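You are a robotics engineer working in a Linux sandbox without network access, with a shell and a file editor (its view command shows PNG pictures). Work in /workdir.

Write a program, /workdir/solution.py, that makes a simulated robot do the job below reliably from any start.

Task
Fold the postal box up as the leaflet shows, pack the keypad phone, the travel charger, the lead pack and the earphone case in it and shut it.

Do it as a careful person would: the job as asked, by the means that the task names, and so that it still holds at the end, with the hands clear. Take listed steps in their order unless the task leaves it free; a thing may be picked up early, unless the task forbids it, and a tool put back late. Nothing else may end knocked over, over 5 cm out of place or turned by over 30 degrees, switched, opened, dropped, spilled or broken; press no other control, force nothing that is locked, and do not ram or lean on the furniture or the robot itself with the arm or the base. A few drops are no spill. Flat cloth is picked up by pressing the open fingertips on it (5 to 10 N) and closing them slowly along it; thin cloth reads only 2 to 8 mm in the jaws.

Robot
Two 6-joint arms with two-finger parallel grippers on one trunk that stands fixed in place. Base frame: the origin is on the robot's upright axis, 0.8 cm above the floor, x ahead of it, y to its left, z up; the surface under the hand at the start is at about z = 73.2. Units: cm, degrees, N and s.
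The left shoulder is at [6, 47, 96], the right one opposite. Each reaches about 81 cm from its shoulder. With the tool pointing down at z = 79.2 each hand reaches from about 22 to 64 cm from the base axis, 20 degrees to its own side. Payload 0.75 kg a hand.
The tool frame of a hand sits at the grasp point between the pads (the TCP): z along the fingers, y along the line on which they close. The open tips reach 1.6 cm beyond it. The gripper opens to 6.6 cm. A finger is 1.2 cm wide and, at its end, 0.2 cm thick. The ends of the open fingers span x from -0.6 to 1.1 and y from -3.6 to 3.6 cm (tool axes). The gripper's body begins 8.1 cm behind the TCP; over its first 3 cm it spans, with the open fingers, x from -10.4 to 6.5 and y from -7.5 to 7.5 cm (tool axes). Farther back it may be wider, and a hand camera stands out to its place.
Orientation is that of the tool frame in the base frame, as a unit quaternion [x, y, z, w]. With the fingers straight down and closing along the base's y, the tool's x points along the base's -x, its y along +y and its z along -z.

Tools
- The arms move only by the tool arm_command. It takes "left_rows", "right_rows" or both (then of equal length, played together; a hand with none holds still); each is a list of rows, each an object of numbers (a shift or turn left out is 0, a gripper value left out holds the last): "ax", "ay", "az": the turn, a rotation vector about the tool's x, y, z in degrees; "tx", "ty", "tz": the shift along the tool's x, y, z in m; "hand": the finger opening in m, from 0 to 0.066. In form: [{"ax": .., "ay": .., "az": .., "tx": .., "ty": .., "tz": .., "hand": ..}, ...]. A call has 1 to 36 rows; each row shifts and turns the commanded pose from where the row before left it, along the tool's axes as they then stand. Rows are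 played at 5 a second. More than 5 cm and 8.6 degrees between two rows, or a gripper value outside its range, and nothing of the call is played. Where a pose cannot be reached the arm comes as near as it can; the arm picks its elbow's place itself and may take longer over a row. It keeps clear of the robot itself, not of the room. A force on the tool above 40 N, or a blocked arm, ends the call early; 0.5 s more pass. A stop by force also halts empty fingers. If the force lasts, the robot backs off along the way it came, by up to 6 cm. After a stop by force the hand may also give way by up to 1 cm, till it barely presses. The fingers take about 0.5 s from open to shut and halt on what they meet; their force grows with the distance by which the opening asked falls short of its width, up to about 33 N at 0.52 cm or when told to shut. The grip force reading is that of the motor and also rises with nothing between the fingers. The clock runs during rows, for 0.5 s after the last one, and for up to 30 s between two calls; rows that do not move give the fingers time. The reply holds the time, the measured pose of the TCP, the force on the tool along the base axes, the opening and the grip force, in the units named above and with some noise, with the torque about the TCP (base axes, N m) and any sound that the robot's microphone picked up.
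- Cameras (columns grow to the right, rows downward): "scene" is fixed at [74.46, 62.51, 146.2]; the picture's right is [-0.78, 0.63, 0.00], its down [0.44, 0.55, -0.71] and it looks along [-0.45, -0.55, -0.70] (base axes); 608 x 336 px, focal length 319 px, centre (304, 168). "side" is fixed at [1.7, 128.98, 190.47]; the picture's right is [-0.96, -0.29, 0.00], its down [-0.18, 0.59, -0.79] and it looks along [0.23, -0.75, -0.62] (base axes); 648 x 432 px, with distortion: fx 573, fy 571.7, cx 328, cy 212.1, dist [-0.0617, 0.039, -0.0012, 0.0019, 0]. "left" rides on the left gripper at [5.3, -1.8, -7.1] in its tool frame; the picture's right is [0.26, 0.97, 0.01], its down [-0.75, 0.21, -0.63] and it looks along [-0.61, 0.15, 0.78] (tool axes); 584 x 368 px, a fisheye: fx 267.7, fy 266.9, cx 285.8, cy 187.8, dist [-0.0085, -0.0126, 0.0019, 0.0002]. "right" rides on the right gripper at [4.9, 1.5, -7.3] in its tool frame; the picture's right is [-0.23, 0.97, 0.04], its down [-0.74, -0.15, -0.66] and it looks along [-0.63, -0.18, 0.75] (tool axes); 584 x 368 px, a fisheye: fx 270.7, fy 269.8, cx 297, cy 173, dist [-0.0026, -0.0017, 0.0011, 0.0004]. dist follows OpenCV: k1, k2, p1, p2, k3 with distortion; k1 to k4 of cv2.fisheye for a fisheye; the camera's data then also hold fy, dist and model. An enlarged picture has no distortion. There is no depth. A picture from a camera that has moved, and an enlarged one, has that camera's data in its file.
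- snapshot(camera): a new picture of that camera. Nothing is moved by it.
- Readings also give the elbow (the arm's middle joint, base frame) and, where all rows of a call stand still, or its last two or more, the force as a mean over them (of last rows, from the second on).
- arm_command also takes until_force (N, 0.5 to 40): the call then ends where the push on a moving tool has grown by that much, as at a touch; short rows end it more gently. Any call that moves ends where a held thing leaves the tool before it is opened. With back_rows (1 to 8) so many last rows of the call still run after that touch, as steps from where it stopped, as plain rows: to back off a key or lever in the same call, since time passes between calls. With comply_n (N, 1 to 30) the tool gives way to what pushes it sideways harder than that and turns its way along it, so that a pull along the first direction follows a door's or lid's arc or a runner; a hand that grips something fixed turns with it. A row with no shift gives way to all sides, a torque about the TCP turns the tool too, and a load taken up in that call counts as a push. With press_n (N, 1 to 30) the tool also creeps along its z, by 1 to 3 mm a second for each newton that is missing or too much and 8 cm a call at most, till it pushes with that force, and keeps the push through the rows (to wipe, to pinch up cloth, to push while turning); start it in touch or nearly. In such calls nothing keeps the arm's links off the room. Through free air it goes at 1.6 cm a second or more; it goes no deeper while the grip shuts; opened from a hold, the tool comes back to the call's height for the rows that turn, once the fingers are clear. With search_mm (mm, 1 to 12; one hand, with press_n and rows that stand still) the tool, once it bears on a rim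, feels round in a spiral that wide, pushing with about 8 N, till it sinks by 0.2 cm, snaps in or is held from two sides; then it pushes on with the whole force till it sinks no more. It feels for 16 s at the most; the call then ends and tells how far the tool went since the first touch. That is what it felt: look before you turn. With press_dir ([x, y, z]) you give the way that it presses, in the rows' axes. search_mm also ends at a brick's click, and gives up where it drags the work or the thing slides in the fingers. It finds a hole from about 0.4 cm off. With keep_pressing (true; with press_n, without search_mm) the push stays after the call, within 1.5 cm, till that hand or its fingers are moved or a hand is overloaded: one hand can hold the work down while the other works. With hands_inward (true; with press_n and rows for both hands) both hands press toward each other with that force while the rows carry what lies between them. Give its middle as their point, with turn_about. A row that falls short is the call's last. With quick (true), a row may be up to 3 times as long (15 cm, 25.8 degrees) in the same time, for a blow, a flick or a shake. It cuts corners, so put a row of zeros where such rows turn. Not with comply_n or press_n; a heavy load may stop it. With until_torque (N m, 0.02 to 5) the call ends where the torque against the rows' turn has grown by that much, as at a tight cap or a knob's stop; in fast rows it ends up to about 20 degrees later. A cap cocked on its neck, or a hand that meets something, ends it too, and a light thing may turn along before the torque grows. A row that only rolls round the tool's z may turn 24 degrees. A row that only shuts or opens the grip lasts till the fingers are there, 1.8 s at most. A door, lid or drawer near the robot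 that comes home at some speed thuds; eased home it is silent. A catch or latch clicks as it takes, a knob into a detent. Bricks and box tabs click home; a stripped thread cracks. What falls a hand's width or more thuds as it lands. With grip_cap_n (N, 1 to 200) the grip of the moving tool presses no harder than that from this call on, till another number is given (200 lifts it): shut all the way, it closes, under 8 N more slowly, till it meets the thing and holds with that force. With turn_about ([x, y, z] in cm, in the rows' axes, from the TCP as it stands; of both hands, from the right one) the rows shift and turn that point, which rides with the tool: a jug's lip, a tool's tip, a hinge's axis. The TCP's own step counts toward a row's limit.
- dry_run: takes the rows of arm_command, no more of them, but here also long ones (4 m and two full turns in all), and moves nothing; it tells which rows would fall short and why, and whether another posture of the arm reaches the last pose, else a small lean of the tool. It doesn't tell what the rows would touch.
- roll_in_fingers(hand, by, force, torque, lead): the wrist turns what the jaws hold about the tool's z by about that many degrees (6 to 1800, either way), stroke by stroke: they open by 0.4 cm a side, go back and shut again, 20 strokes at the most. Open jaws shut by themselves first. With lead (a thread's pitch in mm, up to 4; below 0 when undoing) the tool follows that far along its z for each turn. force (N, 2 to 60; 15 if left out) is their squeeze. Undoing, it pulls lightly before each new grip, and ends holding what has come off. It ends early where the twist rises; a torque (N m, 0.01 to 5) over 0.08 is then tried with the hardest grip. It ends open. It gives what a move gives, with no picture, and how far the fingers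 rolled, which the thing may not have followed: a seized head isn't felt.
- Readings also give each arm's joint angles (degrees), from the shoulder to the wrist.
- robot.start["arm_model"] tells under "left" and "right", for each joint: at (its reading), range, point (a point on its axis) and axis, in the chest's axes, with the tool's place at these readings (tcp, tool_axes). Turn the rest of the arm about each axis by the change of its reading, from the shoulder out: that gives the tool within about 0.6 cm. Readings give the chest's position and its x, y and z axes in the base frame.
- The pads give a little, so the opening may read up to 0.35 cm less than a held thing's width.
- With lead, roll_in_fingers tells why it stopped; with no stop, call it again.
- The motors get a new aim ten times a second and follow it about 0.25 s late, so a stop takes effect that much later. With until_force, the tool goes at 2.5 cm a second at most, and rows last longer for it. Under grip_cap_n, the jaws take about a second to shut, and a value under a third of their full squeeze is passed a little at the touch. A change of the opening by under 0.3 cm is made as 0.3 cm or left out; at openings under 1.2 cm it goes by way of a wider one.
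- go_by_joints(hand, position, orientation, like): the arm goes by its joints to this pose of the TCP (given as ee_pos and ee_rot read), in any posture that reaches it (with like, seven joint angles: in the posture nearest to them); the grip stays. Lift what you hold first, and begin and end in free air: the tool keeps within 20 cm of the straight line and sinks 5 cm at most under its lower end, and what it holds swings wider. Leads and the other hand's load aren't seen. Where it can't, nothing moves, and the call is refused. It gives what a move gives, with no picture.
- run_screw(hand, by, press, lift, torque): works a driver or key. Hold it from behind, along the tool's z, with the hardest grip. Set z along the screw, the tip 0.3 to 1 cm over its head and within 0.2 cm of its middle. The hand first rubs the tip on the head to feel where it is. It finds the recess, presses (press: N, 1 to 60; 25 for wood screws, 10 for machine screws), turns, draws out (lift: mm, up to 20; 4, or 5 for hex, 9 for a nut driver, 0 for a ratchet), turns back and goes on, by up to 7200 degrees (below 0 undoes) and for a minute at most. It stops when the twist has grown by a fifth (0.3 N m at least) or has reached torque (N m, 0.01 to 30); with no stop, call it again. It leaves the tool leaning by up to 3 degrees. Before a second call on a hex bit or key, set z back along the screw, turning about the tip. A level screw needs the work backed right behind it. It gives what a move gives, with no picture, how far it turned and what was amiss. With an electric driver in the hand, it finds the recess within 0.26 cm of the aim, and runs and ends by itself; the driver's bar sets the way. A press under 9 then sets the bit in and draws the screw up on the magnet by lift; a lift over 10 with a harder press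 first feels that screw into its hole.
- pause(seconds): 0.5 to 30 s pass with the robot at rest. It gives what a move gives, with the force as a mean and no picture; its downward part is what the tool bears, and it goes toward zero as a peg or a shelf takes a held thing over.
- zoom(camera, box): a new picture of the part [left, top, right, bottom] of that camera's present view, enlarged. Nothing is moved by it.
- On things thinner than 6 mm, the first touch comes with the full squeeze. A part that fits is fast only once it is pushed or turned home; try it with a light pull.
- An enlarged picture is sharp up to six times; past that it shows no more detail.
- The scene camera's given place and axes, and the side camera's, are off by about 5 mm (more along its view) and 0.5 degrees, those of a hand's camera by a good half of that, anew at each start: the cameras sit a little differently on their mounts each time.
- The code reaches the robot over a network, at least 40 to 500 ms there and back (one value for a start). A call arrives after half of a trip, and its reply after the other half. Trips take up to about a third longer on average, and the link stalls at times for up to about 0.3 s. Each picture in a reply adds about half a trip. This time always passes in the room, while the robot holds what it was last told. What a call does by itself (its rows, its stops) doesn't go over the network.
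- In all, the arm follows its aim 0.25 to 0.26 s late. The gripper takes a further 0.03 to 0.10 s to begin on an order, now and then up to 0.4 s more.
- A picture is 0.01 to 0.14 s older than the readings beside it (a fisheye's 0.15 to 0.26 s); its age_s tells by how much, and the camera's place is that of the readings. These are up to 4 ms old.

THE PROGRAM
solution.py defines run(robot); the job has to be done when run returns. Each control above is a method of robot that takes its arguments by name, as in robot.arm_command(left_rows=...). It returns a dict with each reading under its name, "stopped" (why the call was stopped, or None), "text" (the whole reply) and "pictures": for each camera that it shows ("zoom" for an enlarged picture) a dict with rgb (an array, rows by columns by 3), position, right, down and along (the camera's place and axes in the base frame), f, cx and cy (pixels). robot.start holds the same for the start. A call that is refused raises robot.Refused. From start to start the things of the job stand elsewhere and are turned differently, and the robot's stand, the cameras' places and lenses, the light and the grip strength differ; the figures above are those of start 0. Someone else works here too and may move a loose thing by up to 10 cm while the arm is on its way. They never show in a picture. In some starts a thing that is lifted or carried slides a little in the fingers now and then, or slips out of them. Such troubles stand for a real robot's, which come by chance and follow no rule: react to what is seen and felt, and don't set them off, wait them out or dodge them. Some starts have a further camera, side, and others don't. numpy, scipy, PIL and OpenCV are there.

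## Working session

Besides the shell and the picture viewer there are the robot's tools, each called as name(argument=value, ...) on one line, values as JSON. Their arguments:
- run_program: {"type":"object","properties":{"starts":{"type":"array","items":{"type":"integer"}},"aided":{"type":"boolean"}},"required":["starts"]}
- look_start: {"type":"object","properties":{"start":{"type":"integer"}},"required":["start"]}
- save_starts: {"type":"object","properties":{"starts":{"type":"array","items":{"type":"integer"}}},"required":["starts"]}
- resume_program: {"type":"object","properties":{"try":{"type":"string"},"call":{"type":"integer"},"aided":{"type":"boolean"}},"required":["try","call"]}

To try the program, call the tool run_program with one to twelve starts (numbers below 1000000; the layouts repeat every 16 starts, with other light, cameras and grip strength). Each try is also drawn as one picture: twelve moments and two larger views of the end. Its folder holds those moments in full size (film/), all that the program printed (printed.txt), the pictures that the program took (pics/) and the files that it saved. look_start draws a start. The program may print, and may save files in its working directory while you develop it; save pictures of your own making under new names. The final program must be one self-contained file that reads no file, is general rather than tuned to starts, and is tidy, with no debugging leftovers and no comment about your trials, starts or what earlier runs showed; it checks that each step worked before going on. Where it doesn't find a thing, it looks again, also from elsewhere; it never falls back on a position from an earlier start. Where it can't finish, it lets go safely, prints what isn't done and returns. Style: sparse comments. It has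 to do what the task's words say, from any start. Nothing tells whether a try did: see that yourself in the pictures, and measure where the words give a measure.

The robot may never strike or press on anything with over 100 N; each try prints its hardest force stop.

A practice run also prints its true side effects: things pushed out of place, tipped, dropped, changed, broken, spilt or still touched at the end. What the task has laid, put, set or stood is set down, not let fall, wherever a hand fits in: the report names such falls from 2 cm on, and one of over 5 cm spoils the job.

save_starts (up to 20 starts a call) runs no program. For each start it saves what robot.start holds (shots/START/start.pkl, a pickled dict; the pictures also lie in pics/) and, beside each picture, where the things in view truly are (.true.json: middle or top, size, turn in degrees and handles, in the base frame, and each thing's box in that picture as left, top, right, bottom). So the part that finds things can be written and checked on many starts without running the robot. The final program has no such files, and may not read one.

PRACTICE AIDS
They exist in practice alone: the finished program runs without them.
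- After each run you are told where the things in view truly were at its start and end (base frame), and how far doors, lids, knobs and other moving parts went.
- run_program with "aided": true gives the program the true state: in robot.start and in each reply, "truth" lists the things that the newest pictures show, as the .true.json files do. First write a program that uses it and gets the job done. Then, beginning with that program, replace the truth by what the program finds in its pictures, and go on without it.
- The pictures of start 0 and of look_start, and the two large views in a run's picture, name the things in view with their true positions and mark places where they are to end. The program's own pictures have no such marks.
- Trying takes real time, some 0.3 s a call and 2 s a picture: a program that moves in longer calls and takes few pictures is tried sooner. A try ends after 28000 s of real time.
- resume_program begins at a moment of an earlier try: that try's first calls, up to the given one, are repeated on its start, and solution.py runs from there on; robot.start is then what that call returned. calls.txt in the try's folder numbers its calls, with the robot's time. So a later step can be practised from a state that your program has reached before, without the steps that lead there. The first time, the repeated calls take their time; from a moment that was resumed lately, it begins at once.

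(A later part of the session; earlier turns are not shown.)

```bash
cd /workdir; cat src/i_fold.py src/j_job.py
```

```text
class Folder(Handler):
    """Carries out the moves on the box."""

    def play(self, arm, stages, jaws=True, more=0, rest=0, step=0.7, angle=5.0):
        """Plays stages while the other hand takes up what the table's friction cannot; returns how far it trails."""
        place, holder = self.box.place, self.other(arm)
        poses = place @ [stage.pose for stage in stages]
        points = [apply(T, TIP_Z * Z) if stage.point is None else apply(place, stage.point) for stage, T in zip(stages, poses)]
        forces = np.array([stage.push + more * stage.way for stage in stages]) @ place[:3, :3].T
        tracks = {arm: self.track(arm, poses, wrench(forces, points - poses[:, :3, 3]),
                                  [stage.opening for stage in stages] if jaws else None, step, angle)}
        if holder.engaged:
            level = np.array([push[:3] * (1, 1, 0) for _, push, _ in tracks[arm]])
            shares = np.linspace(1, 0, 11)[:, None, None] * (1 - 2.5 / np.maximum(norm(level), 2.5))[:, None]
            pushes = wrench(holder.push[2] * Z - shares * level, TIP_Z * holder.goal[:3, 2]).swapaxes(0, 1)
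            tracks[holder] = [(holder.aim, row[short_of(holder.MOST_GIVE, holder.give(holder.aim, row)[1]).argmin()], None)
                              for row in pushes]
        self.send(tracks, rest)
        self.note(arm, stages[-1], more)
        return (points[-1] - apply(arm.pose @ inv(arm.goal), points[-1])) @ place[:3, :3]

    def drive(self, arm, stages, piece, stuck=4.0):
        """Plays stages piece by piece; what the hand trails by is made up partly by force and partly by way."""
        force = lead = 0
        for i in list(range(0, len(stages), piece)) + [-1, -1]:
            part = stages[i:][:piece]
            soft = arm.give(arm.aim, wrench(self.box.place[:3, :3] @ part[-1].way))[1]
            miss = self.play(arm, part, more=np.clip(force + lead / soft, -5, 14))
            lag = miss @ part[-1].way
            if part[-1] is stages[-1] and lag < 0.15 or norm(miss) > 2.5 and lag < 0 or lag > stuck:
                break
            share = 1 / (1 + 25 * soft ** 2)
            force, lead = force + 0.7 * lag * (1 - share) / soft, lead + 0.7 * lag * share
        return miss

    def prepare(self, move):
        """Finds a stance; where there is none, makes room and moves the box first."""
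        p = self.stance(move)
        for _ in range(3):
            if p.fault < 0.5:
                break
            target, better = self.place_for(move)
            if better.fault > p.fault - 0.3:
                break
            tips = [apply(target @ stage.pose, np.vstack(fingers(stage.opening))[::8]) for stage in move.stages(better)]
            self.clear(np.vstack(tips + [apply(blend(self.box.place, target, t), self.box.points()) for t in (0.3, 0.65, 1)]))
            self.carry(target)
            if move.item:
                move.item = self.locate(move.item.name)
            p = self.stance(move)
        if p.fault > 4:
            raise Failed('the hands find no room')
        return p

    def clear(self, taken):
        sights = self.overview()
        for name in ITEMS:
            if name not in self.packed:
                self.find_item(name, sights)
                if distance([self.items[name].solid], taken).min() < 1.2:
                    self.set_aside(name, [taken])

    def carry(self, target):
        for share in (1, 0.5, 0.25):
            goal, angles = blend(self.box.place, target, share), self.box.angles
            if max(np.divide(gap(self.box.place, goal), (0.6, 2))) < 1:
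                return
            moves = [Carry(self.box, name, goal) for name in ('side+', 'side-', 'front') if angles[name] > 70]
            moves += [Drag(self.box, goal)] * (angles['back'] < 5)
            move, p = min(((move, self.stance(move)) for move in moves), key=lambda pair: pair[1].score + 0.3 * bool(pair[0].hold))
            if p.fault < 1 / share:
                break
        before = self.box.place
        (self.drag if move.hold else self.pull)(move, p)
        self.box.place = goal
        for arm in self.arms:
            self.withdraw(arm)
        self.look()
        for name in self.packed:
            self.items[name].place = self.box.place @ inv(before) @ self.items[name].place

    def pull(self, move, p):
        self.hover(p.arm, move.grip(p), 4.0)
        self.confirm()
        self.descend(p.arm, move.grip(p), 3.5)
        self.jaws(p.arm, 0)
        self.play(p.arm, move.stages(p, 8), False, step=1.2, angle=3)
        self.settle(p.arm, 0.3)
        self.jaws(p.arm, 4.0)

    def drag(self, move, p):
        spots, tracks = {p.arm: move.grip(p), self.other(p.arm): move.hold.pose(p)}, {}
        far, wide = gap(np.eye(4), move.lift)
        lifts = np.array([stage.lift for stage in move.stages(p, int(far + wide / 2) + 3)])
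        for arm, T in spots.items():
            self.press(arm, T, move.hold.force)
            poses = self.box.place @ lifts @ T
            ways = np.gradient(poses[:, :3, 3], axis=0)
            pushes = wrench(move.hold.force * (0.25 * ways / (norm(ways)[:, None] + 0.05) - Z))
            tracks[arm] = [(q, push, None) for q, push in zip(arm.joints(poses), pushes)]
        self.confirm()
        self.send(tracks)

    def confirm(self):
        before = self.box.place
        self.look()
        if gap(before, self.box.place)[0] > 2:
            raise Failed('the box has moved')

    def lift(self, move, p):
        """Takes a flat panel up by friction, far enough for its edge to stay off the table."""
        arm = p.arm
        for thrust in move.thrust * np.array([1, 1.25, 0.8, 1.4, 1]):
            if not move.flat():
                return
            self.descend(arm, move.beside(p).pose)
            flat = move.stage(p, {}, move.first_lean, 0, -6)
            self.play(arm, [flat._replace(pose=shift(z=-0.4) @ move.beside(p).pose), move.stage(p, {}, move.first_lean, thrust, -6),
                            move.stage(p, {}, p.lean, thrust, -1)], step=0.3, angle=3)
            self.play(arm, [move.lifted(p, t * move.top, thrust) for t in (0.15, 0.4, 0.7, 1)], step=2, angle=8)
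            self.play(arm, [move.lifted(p, 0.7 * move.top, 0.3 * thrust), move.beside(p)], step=0.4)
            self.look([group._replace(low=0, high=min(group.high, self.box.angles[group.names[0]] + 42)) for group in move.loose])
        raise Failed(f'the {move.name} does not come up')

    def swing(self, move, p):
        if move.beside(p).opening != p.arm.asked:
            self.withdraw(p.arm)
            self.hover(p.arm, *move.beside(p)[:2])
        self.descend(p.arm, move.beside(p).pose)
        self.drive(p.arm, move.stroke(p), 4)
        sets = {name: max(set_after(angle), self.box.angles[name]) for name, angle in move.bent(move.to).items()}
        self.box.angles.update(sets)
        back = [move.swung(p, angle) for angle in np.linspace(move.to, move.edge()[1] - 15, 9)[1:]]
        self.play(p.arm, back, step=1.5)
        self.withdraw(p.arm)

    def begin(self, move):
        p = self.prepare(move)
        self.press(self.other(p.arm), move.hold.pose(p), move.hold.force)
        self.hover(p.arm, *move.stages(p)[0][:2])
        self.confirm()
        return p

    def sweep(self, move):
        p = self.begin(move)
        self.lift(move, p)
        self.swing(move, p)

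    def roll(self, move):
        p = self.begin(move)
        self.lift(move, p)
        self.descend(p.arm, move.beside(p).pose)
        self.drive(p.arm, move.stroke(p), 5)
        self.drive(p.arm, [move.rolled(p, t) for t in np.linspace(0, 4, 12)], 3)
        holder = self.other(p.arm)
        self.move(holder, holder.goal, 0.3 * holder.push)
        for _ in range(3):
            self.play(p.arm, [move.rolled(p, t) for t in np.linspace(4, 5, 6)])
            self.jaws(p.arm, 0, rest=3)
            if not self.heard:
                # The tabs stand over their slots; rocking the grip draws them down.
                self.play(p.arm, [move.rolled(p, 6)], False, angle=2)
            self.send({p.arm: [(p.arm.aim, FREE, p.arm.opening + wider) for wider in np.repeat((0.35, 0.7, 1.05), 3)]})
            if self.heard:
                break
        self.box.angles.update(LOCKED)
        self.play(p.arm, [move.rolled(p, 3.5)._replace(push=np.zeros(3))])
        self.withdraw(p.arm)

    def tuck(self, move):
        p = self.begin(move)
        stages = move.stroke(p)
        self.descend(p.arm, stages[0].pose)
        self.drive(p.arm, stages[1:], 5)
        self.play(p.arm, [move.stage(p, angle)._replace(push=np.zeros(3)) for angle in (140, 110, 80)], step=1.5)
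        self.withdraw(p.arm)

    def put(self, move):
        if not self.in_reach(move.item):
            if not self.set_aside(move.item.name, []):
                self.carry(shift(-4, -10 * np.sign(move.item.place[1, 3])) @ self.box.place)
            return
        p = self.prepare(move)
        self.transfer(p, move.item, self.box.place @ move.slot @ turn(Z, p.flip), True)

    def together(self, p, rear, front):
        """The rear hand takes up what the front one pushes with."""
        place, tracks = self.box.place, {}
        for arm, stage, push in ((p.arm, rear, rear.push - front.push * Y), (self.other(p.arm), front, front.push)):
            load = wrench(place[:3, :3] @ push, place[:3, :3] @ (stage.point - stage.pose[:3, 3]))
            tracks[arm] = self.track(arm, place @ stage.pose, load, stage.opening, step=0.4)
        self.send(tracks)
        self.note(p.arm, rear)

    def shut(self, move):
        p = self.prepare(move)
        rear, front = p.arm, self.other(p.arm)
        self.hover(front, Guide.pose(p), 0)
        self.descend(front, Guide.pose(p))
        self.hover(rear, *move.beside(p)[:2])
        self.confirm()
        self.descend(rear, move.beside(p).pose)
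        self.drive(rear, [move.swung(p, angle) for angle in np.linspace(move.edge()[1], move.ENTRY, 24)], 4)
        self.look([Loose(['back'], 83, 97), Loose(['lid'], 49, 77)])
        lid, flap = self.box.angles['lid'], self.box.angles['flap']
        self.move(front, self.box.place @ [Guide.pose(p, -12, 5), Guide.pose(p, -12, 10), move.on_flap(p, lid, flap, 1).pose])
        self.settle(front)
        for angle in np.linspace(flap, 115, 4):
            self.together(p, move.swung(p, move.ENTRY), move.on_flap(p, lid, angle))
        for lid, flap in ((70, 114), (75, 112), (79, 106), (82, 100)):
            self.together(p, move.swung(p, 88 + lid), move.on_flap(p, lid, flap))
        for angle, force in ((172, 1.5), (175, 2), (178, 3), (181, 3), (183, 4), (178, 0), (170, 0), (158, 0)):
            self.together(p, move.pressed(p, angle, force), move.on_rim(p))
        self.box.angles.update(back=89, lid=92, flap=88)
        for arm in (rear, front):
            self.move(arm, shift(z=[0, 6]) @ arm.goal, FREE, step=0.7)


ON_BASE, ON_LID = Press((-7, 0, 7), (-6, 0, 6)), Press((-7, 0, 7), (16, 21.7, 27))
WALLS, WINGS = ['side+', 'side-'], ['wing+', 'wing-']
EARS = [end + ' ear' + tag for end in ('front', 'back') for tag in '+-']


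class Job(Folder):
    """The leaflet's steps, each repeated till the pictures show it done."""

    def attempt(self, work, move):
        try:
            work(move)
        except Failed as trouble:
            print('trying again:', trouble)
        for arm in sorted(self.arms, key=lambda arm: -arm.push[2]):
            self.withdraw(arm)
        self.look(move.loose)

    def fold(self, names, least, work, plan):
        """Works on creases, the handiest first; plan makes the move from a crease's name and its tries so far."""
        tries = dict.fromkeys(names, 0)
        while True:
            due = [name for name in names if self.box.angles[name] < least - 1.5 * tries[name]]
            if not due:
                return
            name = min(due, key=lambda name: self.stance(plan(name, 0)).score) if due[1:] else due[0]
            if tries[name] == 5:
                raise Failed(f'the {name} does not stay folded')
            self.attempt(work, plan(name, tries[name]))
            tries[name] += 1

    def raise_sides(self):
        self.fold(WALLS, 87, self.sweep, lambda name, tries: Sweep(self.box, name, ON_BASE, 171 + 2 * tries))

    def turn_in_ears(self):
        self.fold(EARS, 86, self.tuck, lambda name, tries: Tuck(self.box, name, ON_BASE, 169 + 2 * tries))
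        self.fold(WALLS, 87, self.sweep, lambda name, tries: Sweep(self.box, name, ON_BASE, 97 + 18 * tries))

    def roll_front_wall(self):
        self.fold(['rim'], 62, self.sweep, lambda name, tries: Hem(self.box, ON_BASE, 152 + 2 * tries))
        for _ in range(4):
            self.attempt(self.roll, Roll(self.box, ON_BASE))
            if self.heard and self.box.angles['front'] > 82:
                return self.box.angles.update(LOCKED)
        raise Failed('the front wall does not lock')

    def fold_lid_edges(self):
        self.fold(WINGS, 89, self.sweep, lambda name, tries: Sweep(self.box, name, ON_LID, 172 + 2 * tries))
        self.fold(['flap'], 55, self.sweep, lambda name, tries: Sweep(self.box, name, Press((-7, 0, 7), (17.5, 20, 24)), 122 + 6 * tries))

    def raise_back_wall(self):
        self.fold(['back'], 20, self.sweep, lambda name, tries: Lid(self.box, Press((-7, 0, 7), (-5, 0, 4), 15), 120 + 5 * tries))

    @staticmethod
    def slot(item):
        """Two rows, with room for the fingers beside each thing."""
        long, wide = item.size[:2] / 2
        x, y, yaw = {'earphone case': (8.4 - wide, 3.7, 90), 'keypad phone': (long - 9.4, 6.8 - wide, 0),
                     'lead pack': (long - 9.2, wide - 5.2, 0), 'travel charger': (5.2, wide - 5.1, 0)}[item.name]
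        return shift(x, y, HALF) @ turn(Z, yaw)

    def check_packed(self, name):
        item = self.locate(name)
        corners = apply(inv(self.box.place), item.corners(-0.4))
        self.packed.discard(name)
        if (outside_by(rectangle(-10.6, 10.6, -7.5, 8), corners) < 0).all():
            self.packed.add(name)
        return name in self.packed

    def pack(self):
        for name in ('earphone case', 'keypad phone', 'lead pack', 'travel charger') * 2:
            for _ in range(4):
                if not self.check_packed(name):
                    self.attempt(self.put, Put(self.items[name], self.slot(self.items[name])))
                else:
                    break
        if len(self.packed) < len(ITEMS):
            raise Failed('not in the box: ' + ', '.join(set(ITEMS) - self.packed))

    def shut_lid(self):
        self.look(Shut(self.box).loose)
        self.fold(['lid'], 87, self.shut, lambda name, tries: Shut(self.box))
```

```bash
cd /workdir; cat src/a_base.py src/b_kin.py src/c_box.py src/c_item.py
```

```text
import re
from collections import namedtuple
from contextlib import suppress
from itertools import product
from types import SimpleNamespace

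import cv2
import numpy as np
from scipy.spatial.transform import Rotation

X, Y, Z = np.eye(3)
SIDES = ('left', 'right')
DOWN = np.diag([-1.0, 1, -1])


def vec(*parts):
    return np.stack(np.broadcast_arrays(*parts), -1).astype(float)


def norm(v):
    return np.linalg.norm(v, axis=-1)


def unit(v):
    return v / norm(v)[..., None]


def rot(axis, deg):
    x, y, z = axis
    K = np.array([[0, -z, y], [z, 0, -x], [-y, x, 0]], float)
    a = np.radians(deg)[..., None, None]
    return np.eye(3) + np.sin(a) * K + (1 - np.cos(a)) * (K @ K)


def rotvec(R):
    return Rotation.from_matrix(R).as_rotvec()


def pose(R=np.eye(3), p=(0, 0, 0)):
    T = np.zeros(np.broadcast_shapes(np.shape(R)[:-2], np.shape(p)[:-1]) + (4, 4))
    T[..., :3, :3], T[..., :3, 3], T[..., 3, 3] = R, p, 1
    return T


def shift(x=0, y=0, z=0):
    return pose(p=vec(x, y, z))


def turn(axis, deg):
    return pose(rot(axis, deg))


def twist(v):
    return pose(Rotation.from_rotvec(np.array(v[..., 3:6])).as_matrix(), v[..., :3])


def inv(T):
    R = T[..., :3, :3].swapaxes(-1, -2)
    return pose(R, -(R @ T[..., :3, 3:])[..., 0])


def apply(T, pts):
    pts = np.asarray(pts, float)
    return pts @ T[..., :3, :3].swapaxes(-1, -2) + (T[..., None, :3, 3] if pts.ndim > 1 else T[..., :3, 3])


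def blend(A, B, t):
    part = cv2.Rodrigues(t * rotvec(A[:3, :3].T @ B[:3, :3]))[0]
    return pose(A[:3, :3] @ part, A[:3, 3] + t * (B[:3, 3] - A[:3, 3]))


def gap(A, B):
    return norm(B[:3, 3] - A[:3, 3]), np.degrees(norm(rotvec(A[:3, :3].T @ B[:3, :3])))


def heading(T):
    return np.degrees(np.arctan2(T[..., 1, 0], T[..., 0, 0]))


def wrap(deg, period=360):
    return (deg + period / 2) % period - period / 2


def sin(deg):
    return np.sin(np.radians(deg))


def cos(deg):
    return np.cos(np.radians(deg))


def short_of(value, least):
    return np.maximum(least - value, 0)


def block(xs, ys, zs):
    return np.array([(x, y, z) for x in xs for y in ys for z in zs], float)


def rectangle(x0, x1, y0, y1):
    return np.array([(x0, y0), (x1, y0), (x1, y1), (x0, y1)], float)


def prism(outline, low, high):
    """A convex solid as its bounding planes, from an anticlockwise outline."""
    along = np.roll(outline, -1, 0) - outline
    out = unit(vec(along[:, 1], -along[:, 0], 0))
    planes = [[*n, -n[:2] @ p] for n, p in zip(out, outline)] + [[0, 0, 1, -high], [0, 0, -1, low]]
    return np.array(planes + planes[-1:] * (10 - len(planes)))


def distance(solids, pts):
    if not len(solids):
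        return np.full(pts.shape[:-1], 99.0)
    planes = np.asarray(solids, np.float32).swapaxes(0, 1)
    flat = np.ones((4, pts[..., 0].size), np.float32)
    flat[:3] = pts.reshape(-1, 3).T
    return (planes.reshape(-1, 4) @ flat).reshape(10, len(solids), -1).max(0).min(0).reshape(pts.shape[:-1])


def blocked(solids, eye, rays, far):
    """Whether rays from a point run into a solid within their lengths."""
    planes = np.asarray(solids, np.float32).swapaxes(0, 1)
    rate = planes[..., :3] @ rays.T.astype(np.float32) + np.float32(1e-9)
    at = -(planes @ np.float32([*eye, 1]))[..., None] / rate
    return (np.where(rate < 0, at, 0).max(0) < np.where(rate > 0, at, far).min(0).clip(None, far)).any(0)


def clumps(pts, cell):
    """The hulls of the groups that points on a plane form."""
    if not len(pts):
        return []
    cells = tuple(np.int32((pts - pts.min(0)) / cell).T)
    grid = np.zeros(np.max(cells, 1) + 1, np.uint8)
    grid[cells] = 1
    count, labels = cv2.connectedComponents(cv2.dilate(grid, np.ones((2, 2), np.uint8)))
    return [cv2.convexHull(np.float32(pts[labels[cells] == label]))[:, 0] for label in range(1, count)]


def enclosing(outline, z):
    """The smallest rectangle round an outline: its place, length and width."""
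    middle, sides, angle = cv2.minAreaRect(outline)
    return shift(*middle, z) @ turn(Z, angle + 90 * (sides[1] > sides[0])), max(sides), min(sides)


class Failed(Exception):
    pass


class View:
    """A picture with its camera's lens and pose."""

    def __init__(self, pic):
        self.rgb = np.ascontiguousarray(pic['rgb'])
        self.h, self.w = self.rgb.shape[:2]
        axes = np.array([pic['right'], pic['down'], pic['along']], float).T
        self.T = pose(Rotation.from_matrix(axes).as_matrix(), pic['position'])
        self.f = np.array([pic['f'], pic.get('fy', pic['f'])], float)
        self.c = np.array([pic['cx'], pic['cy']], float) - 0.5
        self.model = pic.get('model')
        self.dist = np.array(pic.get('dist', np.zeros(5)), float)

    def pixels(self, pts, T=None):
        q = apply(inv(self.T if T is None else T), pts)
        k = self.dist
        if self.model == 'fisheye':
            r = np.hypot(q[..., 0], q[..., 1]) + 1e-9
            a = np.minimum(np.arctan2(r, q[..., 2]), 1.6)
            s = a * a
            m = q[..., :2] * (a * (1 + s * (k[0] + s * (k[1] + s * (k[2] + s * k[3])))) / r)[..., None]
        else:
            m = q[..., :2] / np.maximum(q[..., 2:], 1e-3)
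            x, y = np.clip(m[..., 0], -1.2, 1.2), np.clip(m[..., 1], -1.2, 1.2)
            s = x * x + y * y
            m = m * (1 + s * (k[0] + s * (k[1] + s * k[4])))[..., None] + np.stack(
                [2 * k[2] * x * y + k[3] * (s + 2 * x * x), k[2] * (s + 2 * y * y) + 2 * k[3] * x * y], -1)
        return m * self.f + self.c

    def rays(self, px, T=None):
        m = (np.asarray(px, float) - self.c) / self.f
        k = self.dist
        if self.model == 'fisheye':
            r = np.linalg.norm(m, axis=-1) + 1e-9
            a = r.copy()
            for _ in range(8):
                s = np.minimum(a * a, 2.5)
                a = r / (1 + s * (k[0] + s * (k[1] + s * (k[2] + s * k[3]))))
            d = np.concatenate([m * (np.sin(a) / r)[..., None], np.cos(a)[..., None]], -1)
        else:
            m = cv2.undistortPoints(m.reshape(-1, 1, 2), np.eye(3), k).reshape(m.shape)
            d = np.concatenate([m, np.ones_like(m[..., :1])], -1)
            d /= np.linalg.norm(d, axis=-1, keepdims=True)
        return d @ (self.T if T is None else T)[:3, :3].T

    def on_plane(self, px, z):
        d = self.rays(px)
        return self.T[:3, 3] + d * ((z - self.T[2, 3]) / np.minimum(d[..., 2:], -1e-3))

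    def inside(self, px, margin=2):
        return ((px >= margin) & (px <= np.array([self.w, self.h]) - 1 - margin)).all(-1)


def sample(image, px):
    grid = np.float32(px).reshape(len(px), -1, 2)
    return cv2.remap(image, grid, None, cv2.INTER_LINEAR).reshape(px.shape[:-1] + image.shape[2:])

class Kinematics:
    """Six joints with a spherical wrist, built from the robot's own model."""

    def __init__(self, start, side):
        m = start['arm_model'][side]
        used = [i for i, r in enumerate(m['range']) if r[1] > r[0]]
        chest = pose(np.array(start['chest axes'], float).T, start['chest position'])
        self.used = used
        self.limits = np.array(m['range'], float)[used]
        self.axis = np.array([unit(chest[:3, :3] @ m['axis'][i]) for i in used])
        self.point = apply(chest, np.array(m['point'])[used])
        self.tool = chest @ pose(Rotation.from_matrix(np.array(m['tool_axes']).T).as_matrix(), m['tcp'])
        self.tool, self.axis, self.point = self.chain(-np.array(m['at'])[used])
        self.shoulder = self.point[1]
        self.wrist = apply(inv(self.tool), self.point[4])

    def chain(self, q):
        R, t = np.eye(3), np.zeros(np.shape(q)[:-1] + (3,))
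        axes, points = [], []
        for i, (a, p) in enumerate(zip(self.axis, self.point)):
            points.append(R @ p + t)
            R = R @ rot(a, q[..., i])
            axes.append(R @ a)
            t = points[-1] - R @ p
        return pose(R, t) @ self.tool, np.stack(axes, -2), np.stack(points, -2)

    def forward(self, q):
        return self.chain(q)[0]

    def jacobian(self, q):
        T, axes, points = self.chain(q)
        return np.concatenate([np.cross(axes, T[..., None, :3, 3] - points), axes], -1)

    def inverse(self, T):
        """Joint angles for poses; beyond reach the elbow's angle turns negative."""
        d = apply(T, self.wrist) - self.shoulder
        upper, fore = self.point[2] - self.point[1], self.point[4] - self.point[2]
        a, b, c = norm(upper), norm(fore), norm(d)
        rise = np.arcsin(d[..., 2] / c)
        over = np.maximum(c - a - b, 0) / a
        up = rise + np.arccos(np.clip((a * a + c * c - b * b) / (2 * a * c), -1, 1)) - over
        down = rise - np.arccos(np.clip((b * b + c * c - a * a) / (2 * b * c), -1, 1)) + over
        q = np.zeros(np.shape(c) + (6,))
        q[..., 0] = np.degrees(np.arctan2(d[..., 1], d[..., 0])) * np.sign(self.axis[0, 2])
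        q[..., 1] = np.degrees(np.arctan2(upper[2], upper[0]) - up)
        q[..., 2] = np.degrees(np.arctan2(fore[2], fore[0]) - down) - q[..., 1]
        frame = self.tool[:3, :3].T @ np.array([np.cross(self.axis[4], self.axis[3]), self.axis[4], self.axis[3]]).T
        W = frame.T @ (inv(self.forward(q)) @ T)[..., :3, :3] @ frame
        sign = np.sign(self.axis[5] @ self.axis[3])
        q[..., 3:] = np.degrees(vec(np.arctan2(W[..., 1, 2], W[..., 0, 2]), np.arccos(np.clip(W[..., 2, 2], -1, 1)),
                                    sign * np.arctan2(W[..., 2, 1], -W[..., 2, 0])))
        return q

# The blank's die cut, flat: x across it, y from the front wall to the lid, z up from the card's middle.
HALF = 0.14
SIDE_X, WALL_Y, EAR_Y, RIM_Y, INNER_Y, WING_X, FLAP_Y = 11.14, 8.67, 8.32, 13.55, 14.25, 10.69, 29.86


def mirrored(points):
    return points + [(-x, y) for x, y in points[::-1]]


def die_cut():
    """Panels by name: parent, a point of the crease, the way the panel extends from it, outline."""
    cut = {
        'base': (None, (0, 0), Y, mirrored([(SIDE_X, -WALL_Y), (SIDE_X, WALL_Y)])),
        'front': ('base', (0, -WALL_Y), -Y, mirrored([(11.3, -RIM_Y), (11.3, -WALL_Y)])),
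        'rim': ('front', (0, -RIM_Y), -Y, mirrored([(10.9, -INNER_Y), (10.9, -RIM_Y)])),
        'inner': ('rim', (0, -INNER_Y), -Y, mirrored([(10.57, -18.77), (10.9, -INNER_Y)])),
        'back': ('base', (0, WALL_Y), Y, mirrored([(SIDE_X, WALL_Y), (SIDE_X, RIM_Y)])),
        'lid': ('back', (0, RIM_Y), Y, mirrored([(WING_X, RIM_Y), (WING_X, FLAP_Y)])),
        'flap': ('lid', (0, FLAP_Y), Y, mirrored([(10.28, FLAP_Y), (9.04, 34.06)])),
    }
    for s, tag in ((1, '+'), (-1, '-')):
        half = {
            'side': ('base', (s * SIDE_X, 0), s * X,
                     [(SIDE_X, -EAR_Y), (16.05, -EAR_Y), (16.05, EAR_Y), (SIDE_X, EAR_Y)]),
            'front ear': ('side' + tag, (0, -EAR_Y), -Y,
                          [(11.48, -14.16), (14.86, -14.16), (15.88, -12.14), (15.88, -EAR_Y), (11.48, -EAR_Y)]),
            'back ear': ('side' + tag, (0, EAR_Y), Y,
                         [(11.48, EAR_Y), (15.88, EAR_Y), (15.88, 12.14), (14.86, 14.14), (11.48, 14.14)]),
            'wing': ('lid', (s * WING_X, 0), s * X,
                     [(WING_X, 14.3), (11.5, 14.6), (12.4, 15.1), (13.2, 15.95), (14.1, 17.4), (14.82, 18.86),
                      (14.82, 27.77), (WING_X, 29.33)]),
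        }
        for name, (parent, crease, way, outline) in half.items():
            cut[name + tag] = (parent, crease, way, [(s * x, y) for x, y in outline][::s])
    return {name: (parent, np.array([*crease, 0.0]), way, np.array(outline))
            for name, (parent, crease, way, outline) in cut.items()}


PANELS = die_cut()


def panel_poses(angles):
    poses = {}
    for name, (parent, crease, way, _) in PANELS.items():
        R = rot((way[1], -way[0], 0), angles[name])
        poses[name] = poses.get(parent, np.eye(4)) @ pose(R, crease - R @ crease)
    return poses


def lineage(name):
    return {name} | lineage(PANELS[name][0]) if name else set()


def stacked(poses):
    return np.stack(np.broadcast_arrays(*poses.values()), -3)


def outside_by(outline, pts):
    """How far points lie outside a convex anticlockwise outline (below zero: inside)."""
    along = np.roll(outline, -1, 0) - outline
    out = np.c_[along[:, 1], -along[:, 0]] / np.linalg.norm(along, axis=1)[:, None]
    return (pts[..., :2] @ out.T - (out * outline).sum(1)).max(-1)


def edge_samples(step=0.6):
    """Points on the panels' edges: panel, place, direction, whether it is cut there and shows its dark flutes."""
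    rows = []
    for index, (_, _, _, outline) in enumerate(PANELS.values()):
        for a, b in zip(outline, np.roll(outline, -1, 0)):
            way, count = unit(vec(*(b - a), 0)), int(round(norm(b - a) / step))
            for t in (np.arange(count) + 0.5) / count:
                p = vec(*(a + t * (b - a)), 0)
                cut = min(outside_by(panel[3], p + 0.05 * np.cross(way, Z)) for panel in PANELS.values()) > 0
                rows.append((index, p, way, cut, cut and abs(way[1]) > 0.7))
    return SimpleNamespace(**dict(zip(('panel', 'point', 'way', 'cut', 'fluted'), map(np.array, zip(*rows)))))


def face_samples():
    grid = block(np.arange(-15.5, 16), np.arange(-18.5, 34), [0])[::3]
    inside = np.array([outside_by(panel[3], grid) < 0 for panel in PANELS.values()])
    return SimpleNamespace(panel=inside.argmax(0)[inside.any(0)], point=grid[inside.any(0)])


def carried(frames, points):
    return (frames[..., :3, :3] @ points[..., None])[..., 0] + frames[..., :3, 3]


EDGES, FACES = edge_samples(), face_samples()
SLABS = {name: prism(panel[3], -HALF, HALF) for name, panel in PANELS.items()}
LENGTH = {name: float(((outline - crease[:2]) @ way[:2]).max()) for name, (_, crease, way, outline) in PANELS.items()}
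WIDTH = {name: float(np.ptp(outline @ np.cross(way, Z)[:2])) for name, (_, _, way, outline) in PANELS.items()}


class Box:
    """Where the box lies and how far each crease is folded."""

    def __init__(self, place):
        self.place = place
        self.angles = dict.fromkeys(PANELS, 0.0)

    def panels(self, bent=None):
        return panel_poses({**self.angles, **(bent or {})})

    def crease(self, name, bent=None):
        """A crease's frame: x along it from its middle, y where the flat panel points, z to its inside."""
        parent, point, way, outline = PANELS[name]
        along = np.cross(way, Z)
        span = (outline - point[:2]) @ along[:2]
        return self.panels(bent)[parent] @ pose(np.array([along, way, Z]).T, point + along * (span.max() + span.min()) / 2)

    def solids(self, bent=None, lift=np.eye(4)):
        poses = self.panels(bent)
        return [slab @ inv(lift @ poses[name]) for name, slab in SLABS.items()]

    def corners(self, bent=None):
        poses = self.panels(bent)
        return np.vstack([apply(poses[name], vec(*PANELS[name][3].T, 0)) for name in SLABS])

    def points(self):
        frames = stacked(self.panels())
        return np.vstack([carried(frames[EDGES.panel], EDGES.point)[::4], carried(frames[FACES.panel], FACES.point)[::4]])


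# Rough length, width and height, and the colour that marks each thing.
ITEMS = {
    'keypad phone': ((11.2, 4.85, 1.65), lambda r, g, b, pale: r > 1.12 * g + np.maximum(g - b, 0) + 6),
    'lead pack': ((9.5, 4.5, 2.0), lambda r, g, b, pale: g > 1.1 * np.maximum(r, b) + 5),
    'earphone case': ((5.65, 5.05, 2.05), lambda r, g, b, pale: (b > 1.65 * r + 6) & (b > 1.3 * g)),
    'travel charger': ((5.8, 3.65, 2.1), lambda r, g, b, pale: (pale > 0.5) & (g < 0.58 * (r + b))),
}


class Item:
    """A thing to be packed; its place is the middle of its underside, with x along it."""

    def __init__(self, name, place, size):
        self.name, self.place, self.size = name, place, np.array(size)
        self.on_edge = size[2] > 3

    def outline(self, margin=0.0):
        long, wide = self.size[:2] / 2 + margin
        return rectangle(-long, long, -wide, wide)

    def corners(self, margin):
        return apply(self.place, vec(*self.outline(margin).T, self.size[2]))

    @property
    def solid(self):
        return prism(self.outline(), -5, self.size[2]) @ inv(self.place)
```

```bash
cd /workdir; cat src/d_arm.py src/e_rig.py src/h_plan.py
```

```text
TIP_Z, WIDE = 1.65, 6.6
FINGER_CUTS = np.array([(TIP_Z, -0.22, 0.78, 0.0, 0.17), (-3.0, -2.0, 1.85, 0.48, 2.25), (-4.8, -2.7, 2.8, 0.66, 2.7),
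                        (-7.2, -2.0, 2.0, 0.75, 2.75)])


def finger_points():
    rows = []
    for z in (TIP_Z, 0.9, 0.1, -0.9, -1.9, -3.0, -4.0, -4.8, -6.0, -7.2):
        x0, x1, y0, y1 = (np.interp(-z, -FINGER_CUTS[:, 0], column) for column in FINGER_CUTS.T[1:])
        rows.append(block((x0, x1), (y0, y1), [z]))
    return np.vstack(rows)


FINGER = finger_points()
HOUSINGS = [block((-1.85, 1.85), np.linspace(-7.5, 7.5, 7), (-7.2, -10)),
            block((-11, -8, -5, -2), (-2.7, 0, 2.7), (-9.5, -14)),
            block((3.5, 6.5), (-3.3, 0, 3.3), (-7, -9.5)),
            block((-3.5, 3.5), (-3.5, 3.5), (-11, -14, -17, -20, -23))]
HAND_BALLS = np.array([(0, y, -8.6, 2.3) for y in (-6, -3, 0, 3, 6)] + [(-8.3, 0, -11.8, 3.7), (-4, 0, -11.8, 3.5),
                      (4.7, 0, -8.3, 3.0), (0, 0, -12, 4.2), (0, 0, -16, 4.2)])
FINGER_BALLS = np.array([(0.3, 0.3, 0.9, 0.9), (0.1, 0.9, -1.3, 1.6), (0, 1.6, -4.5, 2.6)])


def fingers(opening):
    one = FINGER + (0, opening / 2, 0)
    return [one, one * (1, -1, 1)]


def wrench(force, lever=np.zeros(3)):
    return np.concatenate(np.broadcast_arrays(force, np.cross(lever, force)), -1)


class Arm:
    """One arm: maps between its readings and the true tool pose, and makes up for its soft joints."""

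    FRICTION = np.array([0.25, 0.58, 0.3, 0.15, 0.08, 0.33])
    STIFFNESS = np.array([43, 265, 227, 10, 37, 10.4]) * 100
    MOST_GIVE = 5.8
    SPREAD = np.repeat((0.4, 0.006, 0.7, 2.0, 0.35, 0.005), 3)
    EASY = np.array([(-40, 115), (-45, 62), (34, 150), (-120, 120), (16, 112), (-163, 163)], float)

    def __init__(self, start, side):
        self.side, self.sign = side, 1 if side == 'left' else -1
        self.kin = Kinematics(start, side)
        self.errors, self.gains = np.zeros(18), np.ones(3)
        self.read(start)
        self.picture = start['pictures'][side]
        self.camera = inv(self.reading) @ View(self.picture).T
        self.asked = self.opening
        self.engaged, self.load = False, None
        self.restart()

    def read(self, reply):
        self.reading = pose(Rotation.from_quat(reply[self.side + '_ee_rot']).as_matrix(), reply[self.side + '_ee_pos'])
        self.q = self.kin.inverse(self.reading)
        self.opening = reply[self.side + '_grip_width']
        self.grip = reply[self.side + '_finger_force']
        self.force = np.array(reply.get(self.side + '_mean force', reply[self.side + '_force']))

    def restart(self):
        self.command, self.aim, self.adrift = self.reading, self.q, False
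        self.push = self.way = self.strain = self.bias = np.zeros(6)

    def mount(self, errors=None):
        errors = self.errors if errors is None else errors
        return pose(p=self.kin.shoulder) @ twist(errors) @ pose(p=-self.kin.shoulder)

    def true_pose(self, q, errors=None):
        errors = self.errors if errors is None else errors
        return self.mount(errors) @ self.kin.forward(q + errors[..., 6:12])

    def camera_pose(self, q, errors=None):
        errors = self.errors if errors is None else errors
        return self.true_pose(q, errors) @ self.camera @ twist(errors[..., 12:])

    def joints(self, T):
        return self.kin.inverse(inv(self.mount()) @ T) - self.errors[6:12]

    @property
    def pose(self):
        return self.true_pose(self.q)

    @property
    def goal(self):
        return self.true_pose(self.aim)

    def awkward(self, q):
        return 0.15 * (short_of(q, self.EASY[:, 0]) + short_of(self.EASY[:, 1], q)).sum(-1)

    def balls(self, q, opening):
        T, _, joints = self.kin.chain(q + self.errors[6:12])
        one = FINGER_BALLS + (0, opening / 2, 0, 0)
        hand = np.vstack([one, one * (1, -1, 1, 1), HAND_BALLS])
        t = np.linspace(0, 1, 7)[:, None]
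        links = [joints[..., a:a + 1, :] * (1 - t) + joints[..., b:b + 1, :] * t for a, b in ((4, 2), (2, 1))]
        centres = np.concatenate([apply(T, hand[:, :3])] + links, -2)
        return apply(self.mount(), centres), np.r_[hand[:, 3], [4.0] * 7, [5.5] * 7]

    def give(self, q, push):
        """How far the joints, and the tool with them, yield under a push."""
        J = self.kin.jacobian(q)
        strain = (J * push[..., None, :]).sum(-1) / self.STIFFNESS
        return np.degrees(strain), norm((J[..., :3] * strain[..., None]).sum(-2))

    def order(self, q, push, opening):
        """The pose to command so that the joints come to q against their friction and a push."""
        strain, far = self.give(q, push)
        strain = strain * self.MOST_GIVE / max(far, self.MOST_GIVE)
        self.way = np.clip(self.way + (q - self.aim) / 0.08 + (strain - self.strain) / 0.4, -1, 1)
        self.aim, self.push, self.strain = q, push, strain
        if opening is not None:
            self.asked = opening = min(max(float(opening), 0.0), WIDE)
        low, high = self.kin.limits.T
        return self.kin.forward(np.clip(q + strain + self.way * self.FRICTION + self.bias, low + 0.7, high - 0.7)), opening

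    def divided(self, orders):
        here, pieces = self.command, []
        for there, opening in orders:
            far, wide = gap(here, there)
            count = int(max(far / 4.6, wide / 8.2)) + 1
            pieces += [(blend(here, there, i / count), None) for i in range(1, count)] + [(there, opening)]
            here = there
        return pieces

    def rows(self, orders, count):
        rows = []
        for there, opening in orders[:count]:
            step, self.command = inv(self.command) @ there, there
            values = [*step[:3, 3] / 100, *np.degrees(rotvec(step[:3, :3]))] + ([] if opening is None else [round(opening / 100, 5)])
            rows.append(dict(zip(('tx', 'ty', 'tz', 'ax', 'ay', 'az', 'hand'), map(float, values))))
        return rows + [{'tx': 0.0}] * (count - len(rows))


PLATFORM = prism(rectangle(-40, 17, -90, 90), 77.5, 83.3)


class Rig:
    """Both arms, what stands around them, and the moves that they can make."""

    def __init__(self, robot):
        self.robot = robot
        self.arms = [Arm(robot.start, side) for side in SIDES]
        self.reply = robot.start
        self.random = np.random.default_rng(1)
        self.box = None
        self.table = 74.0
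        self.top = rectangle(30, 60, -50, 50)
        self.fixtures, self.walls = [], []
        self.items, self.packed = {}, set()
        self.heard = ''

    def other(self, arm):
        return self.arms[1 - self.arms.index(arm)]

    def send(self, tracks, rest=0, **options):
        """Plays each arm's list of (joints, push, opening)."""
        orders = {arm: [arm.order(*step) for step in track + track[-1:] * rest] for arm, track in tracks.items()}
        while any(orders.values()):
            orders = {arm: arm.divided(order) for arm, order in orders.items()}
            count = min(max(map(len, orders.values())), 36)
            self.reply = self.robot.arm_command(**{arm.side + '_rows': arm.rows(order, count) for arm, order in orders.items()},
                                                **options)
            lines, stop = self.reply['text'].split('\n'), self.reply['stopped']
            self.heard += ''.join(line for line in lines if 'click' in line)
            for arm in self.arms:
                arm.read(self.reply)
            if stop and 'left the tool' in stop and not any(arm.load for arm in self.arms):
                # A wall that folds away from a finger counts as lost, too.
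                count = int(re.search(r'\d+|$', stop)[0] or count)
                for arm in self.arms:
                    orders[arm], arm.command = orders.get(arm, [])[count:] or [(arm.command, arm.asked)], arm.reading
                continue
            for arm in self.arms:
                arm.adrift |= any('short by' in line and line.startswith(arm.side) for line in lines)
                if stop:
                    arm.restart()
            if stop:
                raise Failed(stop)
            orders = {arm: order[count:] for arm, order in orders.items()}

    def track(self, arm, poses, push=None, opening=None, step=1.5, angle=5.0):
        """Straight pieces through the poses; push and opening are one value or one for each pose."""
        poses = np.reshape(poses, (-1, 4, 4))
        pushes = np.broadcast_to(arm.push if push is None else push, (len(poses), 6))
        openings = np.broadcast_to(opening, len(poses))
        here, load, track = arm.goal, arm.push, []
        for there, new, width in zip(poses, pushes, openings):
            far, wide = gap(here, there)
            count = int(max(far / step, wide / angle, np.abs(arm.give(arm.aim, new - load)[0]).max() / 1.5)) + 1
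            for t in np.arange(1, count + 1) / count:
                track.append((arm.joints(blend(here, there, t)), load + t * (new - load), width))
            here, load = there, new
        return track

    def move(self, arm, poses, push=None, opening=None, step=1.5, angle=5.0, **options):
        self.send({arm: self.track(arm, poses, push, opening, step, angle)}, **options)

    def jaws(self, arm, opening, rest=1, **options):
        self.send({arm: [(arm.aim, arm.push, opening)]}, rest, **options)

    def settle(self, arm, within=0.12, tries=2):
        for _ in range(tries):
            far, wide = gap(arm.pose, arm.goal)
            if far < within and wide < 4 * within:
                break
            arm.bias = arm.bias + 0.8 * np.clip(arm.aim - arm.q, -1.5, 1.5)
            self.send({arm: [(arm.aim, arm.push, None)]})

    def things(self, but=None):
        return [item.solid for item in self.items.values() if item is not but]

    def scenery(self):
        return self.fixtures + [PLATFORM] + self.box.solids(None, self.box.place)

    def hand_cost(self, arm, T, opening, panels, frame=np.eye(4), room=-0.15, but=None):
        """How far a hand's pose is from easy reach and free room; the fingers may come within room."""
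        q = arm.joints(T)
        shape = np.vstack(fingers(opening) + HOUSINGS)
        margin = np.clip(room + 0.2 * (-0.5 - shape[:, 2]), room, max(room, 1.0))
        pts = apply(T, shape)
        low = pts[..., 2].reshape(-1, len(shape)).min(0) < self.table + 13
        cost = arm.awkward(q) + short_of(pts[..., 2] - self.table, margin).max(-1)
        cost += short_of(distance([PLATFORM], pts[..., low, :]), 1.8).max(-1, initial=0)
        cost += short_of(distance(self.things(but), pts[..., low, :]), 0.6).max(-1, initial=0)
        cost += short_of(distance(self.fixtures + self.walls, pts), 1.8).max(-1)
        cost += 2 * short_of(distance(panels, apply(inv(frame) @ T, shape)), margin).max(-1)
        return cost, q

    @staticmethod
    def crowding(first, second):
        apart = norm(first[0][..., :, None, :] - second[0][..., None, :, :]) - first[1][:, None] - second[1]
        return short_of(apart, 2.0).max((-1, -2))

    def search(self, cost_of, ranges, rounds=22, size=48):
        """The cheapest values by differential evolution; a range is (low, liked, high) or a pair of choices."""
        low, liked, high = (np.array([r[i] for r in ranges.values()], float) for i in (0, -2, -1))
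        free = np.array([len(r) == 3 for r in ranges.values()])
        draw = self.random

        def rated(batch):
            batch = np.where(free, np.clip(batch, low, high), np.where(abs(batch - low) < abs(batch - high), low, high))
            fault = cost_of(SimpleNamespace(**dict(zip(ranges, batch.T))))
            return np.c_[fault + 0.5 * (free * ((batch - liked) / (high - low)) ** 2).sum(1), fault, batch]

        anywhere = draw.uniform(low, high, (4 * size, len(low)))
        kept = rated(np.where(free, liked + (anywhere - liked) * draw.uniform(0.2, 1, (4 * size, 1)), anywhere))
        kept = kept[np.argsort(kept[:, 0])[:size]]
        for _ in range(rounds):
            own = kept[:, 2:]
            good, first, second = (own[draw.integers(0, count, size)] for count in (size // 6, size, size))
            mixed = own + draw.uniform(0.4, 0.9, (size, 1)) * (good - own + first - second)
            tried = rated(np.where(draw.random(own.shape) < 0.8, mixed, own))
            kept = np.where(tried[:, :1] < kept[:, :1], tried, kept)
            kept = kept[np.argsort(kept[:, 0])]
        return SimpleNamespace(**dict(zip(ranges, kept[0, 2:])), fault=kept[0, 1], score=kept[0, 0])

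    def route_cost(self, arm, corners, opening):
        """The hand trails and cuts corners, so it needs more room the farther it is from the route's ends."""
        t = np.linspace(0, 1, 11)[:, None]
        q = np.concatenate([a[..., None, :] * (1 - t) + b[..., None, :] * t for a, b in zip(corners, corners[1:])], -2)
        T, other = arm.true_pose(q), self.other(arm)
        away = np.minimum(*(norm((T - T[..., [end], :, :])[..., :3, 3]) for end in (0, -1)))
        pts = apply(T, np.vstack([finger[::3] for finger in fingers(opening)] + HOUSINGS))
        room = np.minimum(distance(self.scenery() + self.things() + self.walls, pts), pts[..., 2] - self.table).min(-1)
        crowding = self.crowding(arm.balls(q, opening), other.balls(other.aim, other.opening))
        return (short_of(room, np.minimum(1.2 + 0.3 * away, 4.5)) ** 2 / 4 + crowding).sum(-1)

    def route(self, arm, goal, opening):
        """The corners of a way in joint angles, and how far it is from free."""
        way, fault = [goal], self.route_cost(arm, np.linspace(arm.aim, goal, 4), opening)
        for _ in range(3):
            if fault < 0.05:
                break
            T = arm.true_pose(arm.aim + np.sort(self.random.uniform(0, 1, (2, 30, 1)), 0) * (goal - arm.aim))
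            aside = self.random.uniform((-12, -12, 0), (6, 12, 20), (30, 3)) * self.random.uniform(0.4, 1, (2, 30, 1))
            corners = np.array(np.broadcast_arrays(arm.aim, *arm.joints(pose(p=aside) @ T), goal))
            faults = self.route_cost(arm, corners, opening) + 100 * arm.awkward(corners[1:3]).sum(0)
            best = np.argmin(faults + 0.002 * norm(np.diff(corners, axis=0)).sum(0))
            if faults[best] < 0.9 * fault:
                way, fault = list(corners[1:, best]), faults[best]
        return way, fault

    def realign(self, arm):
        """After a row that fell short, the commanded pose is known again only when it has been set anew."""
        arm.adrift = False
        with suppress(self.robot.Refused):
            arm.read(self.robot.go_by_joints(hand=arm.side, position=arm.reading[:3, 3].tolist(),
                                             orientation=Rotation.from_matrix(arm.reading[:3, :3]).as_quat().tolist()))
            arm.restart()

    def travel(self, arm, T, opening=None, rest=0):
        """Goes through free air to a pose."""
        if arm.adrift:
            self.realign(arm)
        goal, width, other = arm.joints(T), arm.opening if opening is None else opening, self.other(arm)
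        corners, fault = self.route(arm, goal, width)
        if fault > 0.3 and not other.engaged and gap(other.goal, self.home(other))[0] > 2 and gap(T, self.home(arm))[0] > 2:
            self.park(other)
            corners, fault = self.route(arm, goal, width)
        track = []
        for a, b in zip([arm.aim] + corners, corners):
            poses = arm.kin.forward(np.linspace(a, b, 9))
            far, wide = np.max([gap(A, B) for A, B in zip(poses, poses[1:])], 0) * 8
            count = int(max(far / 4.0, wide / 7.5, np.abs(b - a).max() / 10)) + 2
            steps = np.minimum(np.minimum(np.arange(count), np.arange(count)[::-1]) + 1, 2)
            track += [(a + (b - a) * t, np.zeros(6), opening) for t in np.cumsum(steps) / steps.sum()]
        self.send({arm: track}, rest)

    def home(self, arm):
        return pose(rot(Z, -30 * arm.sign) @ DOWN, (32, 36 * arm.sign, 95))

    def park(self, arm):
        self.travel(arm, self.home(arm), WIDE, rest=1)


class Planner(Rig):
    """Chooses the hands' stances for a move, and the place where the box has to lie for it."""

    def grasp_cost(self, arm, item, T, place):
        return self.hand_cost(arm, T, WIDE, self.box.solids(), place, but=item)[0]

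    def move_cost(self, move, worker, p, place):
        holder, last = self.other(worker), None
        cost = self.grasp_cost(worker, move.item, move.item.place @ move.grip(p), place) if move.item else 0
        for stage in move.stages(p):
            panels, push = self.box.solids(stage.bent, stage.lift), place[..., :3, :3] @ stage.push
            more, q = self.hand_cost(worker, place @ stage.pose, stage.opening, panels, place, but=move.item)
            more += 0.15 * short_of(4.5, worker.give(q, wrench(push))[1])
            balls = worker.balls(q, stage.opening)
            more += short_of(distance(panels, apply(inv(place), balls[0][..., -14:, :])), 5.5).max(-1)
            more += short_of(distance(self.fixtures + self.walls + [PLATFORM], apply(place @ stage.lift, self.box.corners(stage.bent))), 1.0).max(-1)
            if stage.point is not None:
                tip = carried(place, stage.point)
                more += short_of(-outside_by(self.top, tip), 1.5) * (tip[..., 2] < self.table + 0.3)
            if move.hold:
                T = stage.lift @ move.hold.pose(p, *stage.held)
                held, held_q = self.hand_cost(holder, place @ T, 0, panels, place)
                if last is None:
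                    held += self.hand_cost(holder, place @ T @ shift(z=-7), 0, panels, place, 1)[0]
                sunk = holder.kin.forward(held_q + holder.give(held_q, wrench(-0.8 * move.hold.force * Z))[0])
                more += held + short_of(distance([PLATFORM], apply(sunk, np.vstack(HOUSINGS))), 2.5).max(-1)
                more += 0.01 * short_of(15, abs(np.cross((stage.pose - T)[..., :3, 3], stage.push)[..., 2]))
                more += 0.05 * short_of(5.5, holder.give(held_q, wrench(-0.7 * move.hold.force * Z - 0.4 * push * (1, 1, 0)))[1])
                more += 0.5 * self.crowding(balls, holder.balls(held_q, 0))
                q = np.concatenate([q, held_q], -1)
            cost, last = np.maximum(cost, more) + 0.1 * more + (0 if last is None else 0.1 * short_of(100, np.abs(q - last).max(-1))), q
        return cost

    def place_cost(self, place, items):
        """The box should lie on the table, and rather not where a thing is."""
        feet = apply(place, block((-SIDE_X, SIDE_X), (-WALL_Y, FLAP_Y if self.box.angles['back'] < 15 else WALL_Y), [0]))
        cost = short_of(-outside_by(self.top, feet), 2.0).max(-1)
        for item in items:
            cost = cost + 0.04 * short_of(distance([item.solid], apply(place, self.box.points())).min(-1), 3).clip(0, 3)
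        return cost

    def by_either(self, cost_of, ranges, rounds=22):
        options = [SimpleNamespace(**vars(self.search(lambda p: cost_of(arm, p), ranges, rounds)), arm=arm) for arm in self.arms]
        return min(options, key=lambda best: best.score)

    def stance(self, move):
        return self.by_either(lambda arm, p: self.move_cost(move, arm, p, self.box.place), move.choices)

    def place_for(self, move):
        here = self.box.place

        def place(p):
            return shift(p.dx, p.dy) @ here @ shift(y=8) @ turn(Z, p.yaw) @ shift(y=-8)

        items, self.items = self.items, {}
        lying = [item for name, item in items.items() if name not in self.packed]
        best = self.by_either(lambda arm, p: self.move_cost(move, arm, p, place(p)) + self.place_cost(place(p), lying),
                              dict(dx=(-20, 0, 20), dy=(-35, 0, 35), yaw=(-70, 0, 70), **move.choices), 30)
        self.items = items
        return place(best), best
```

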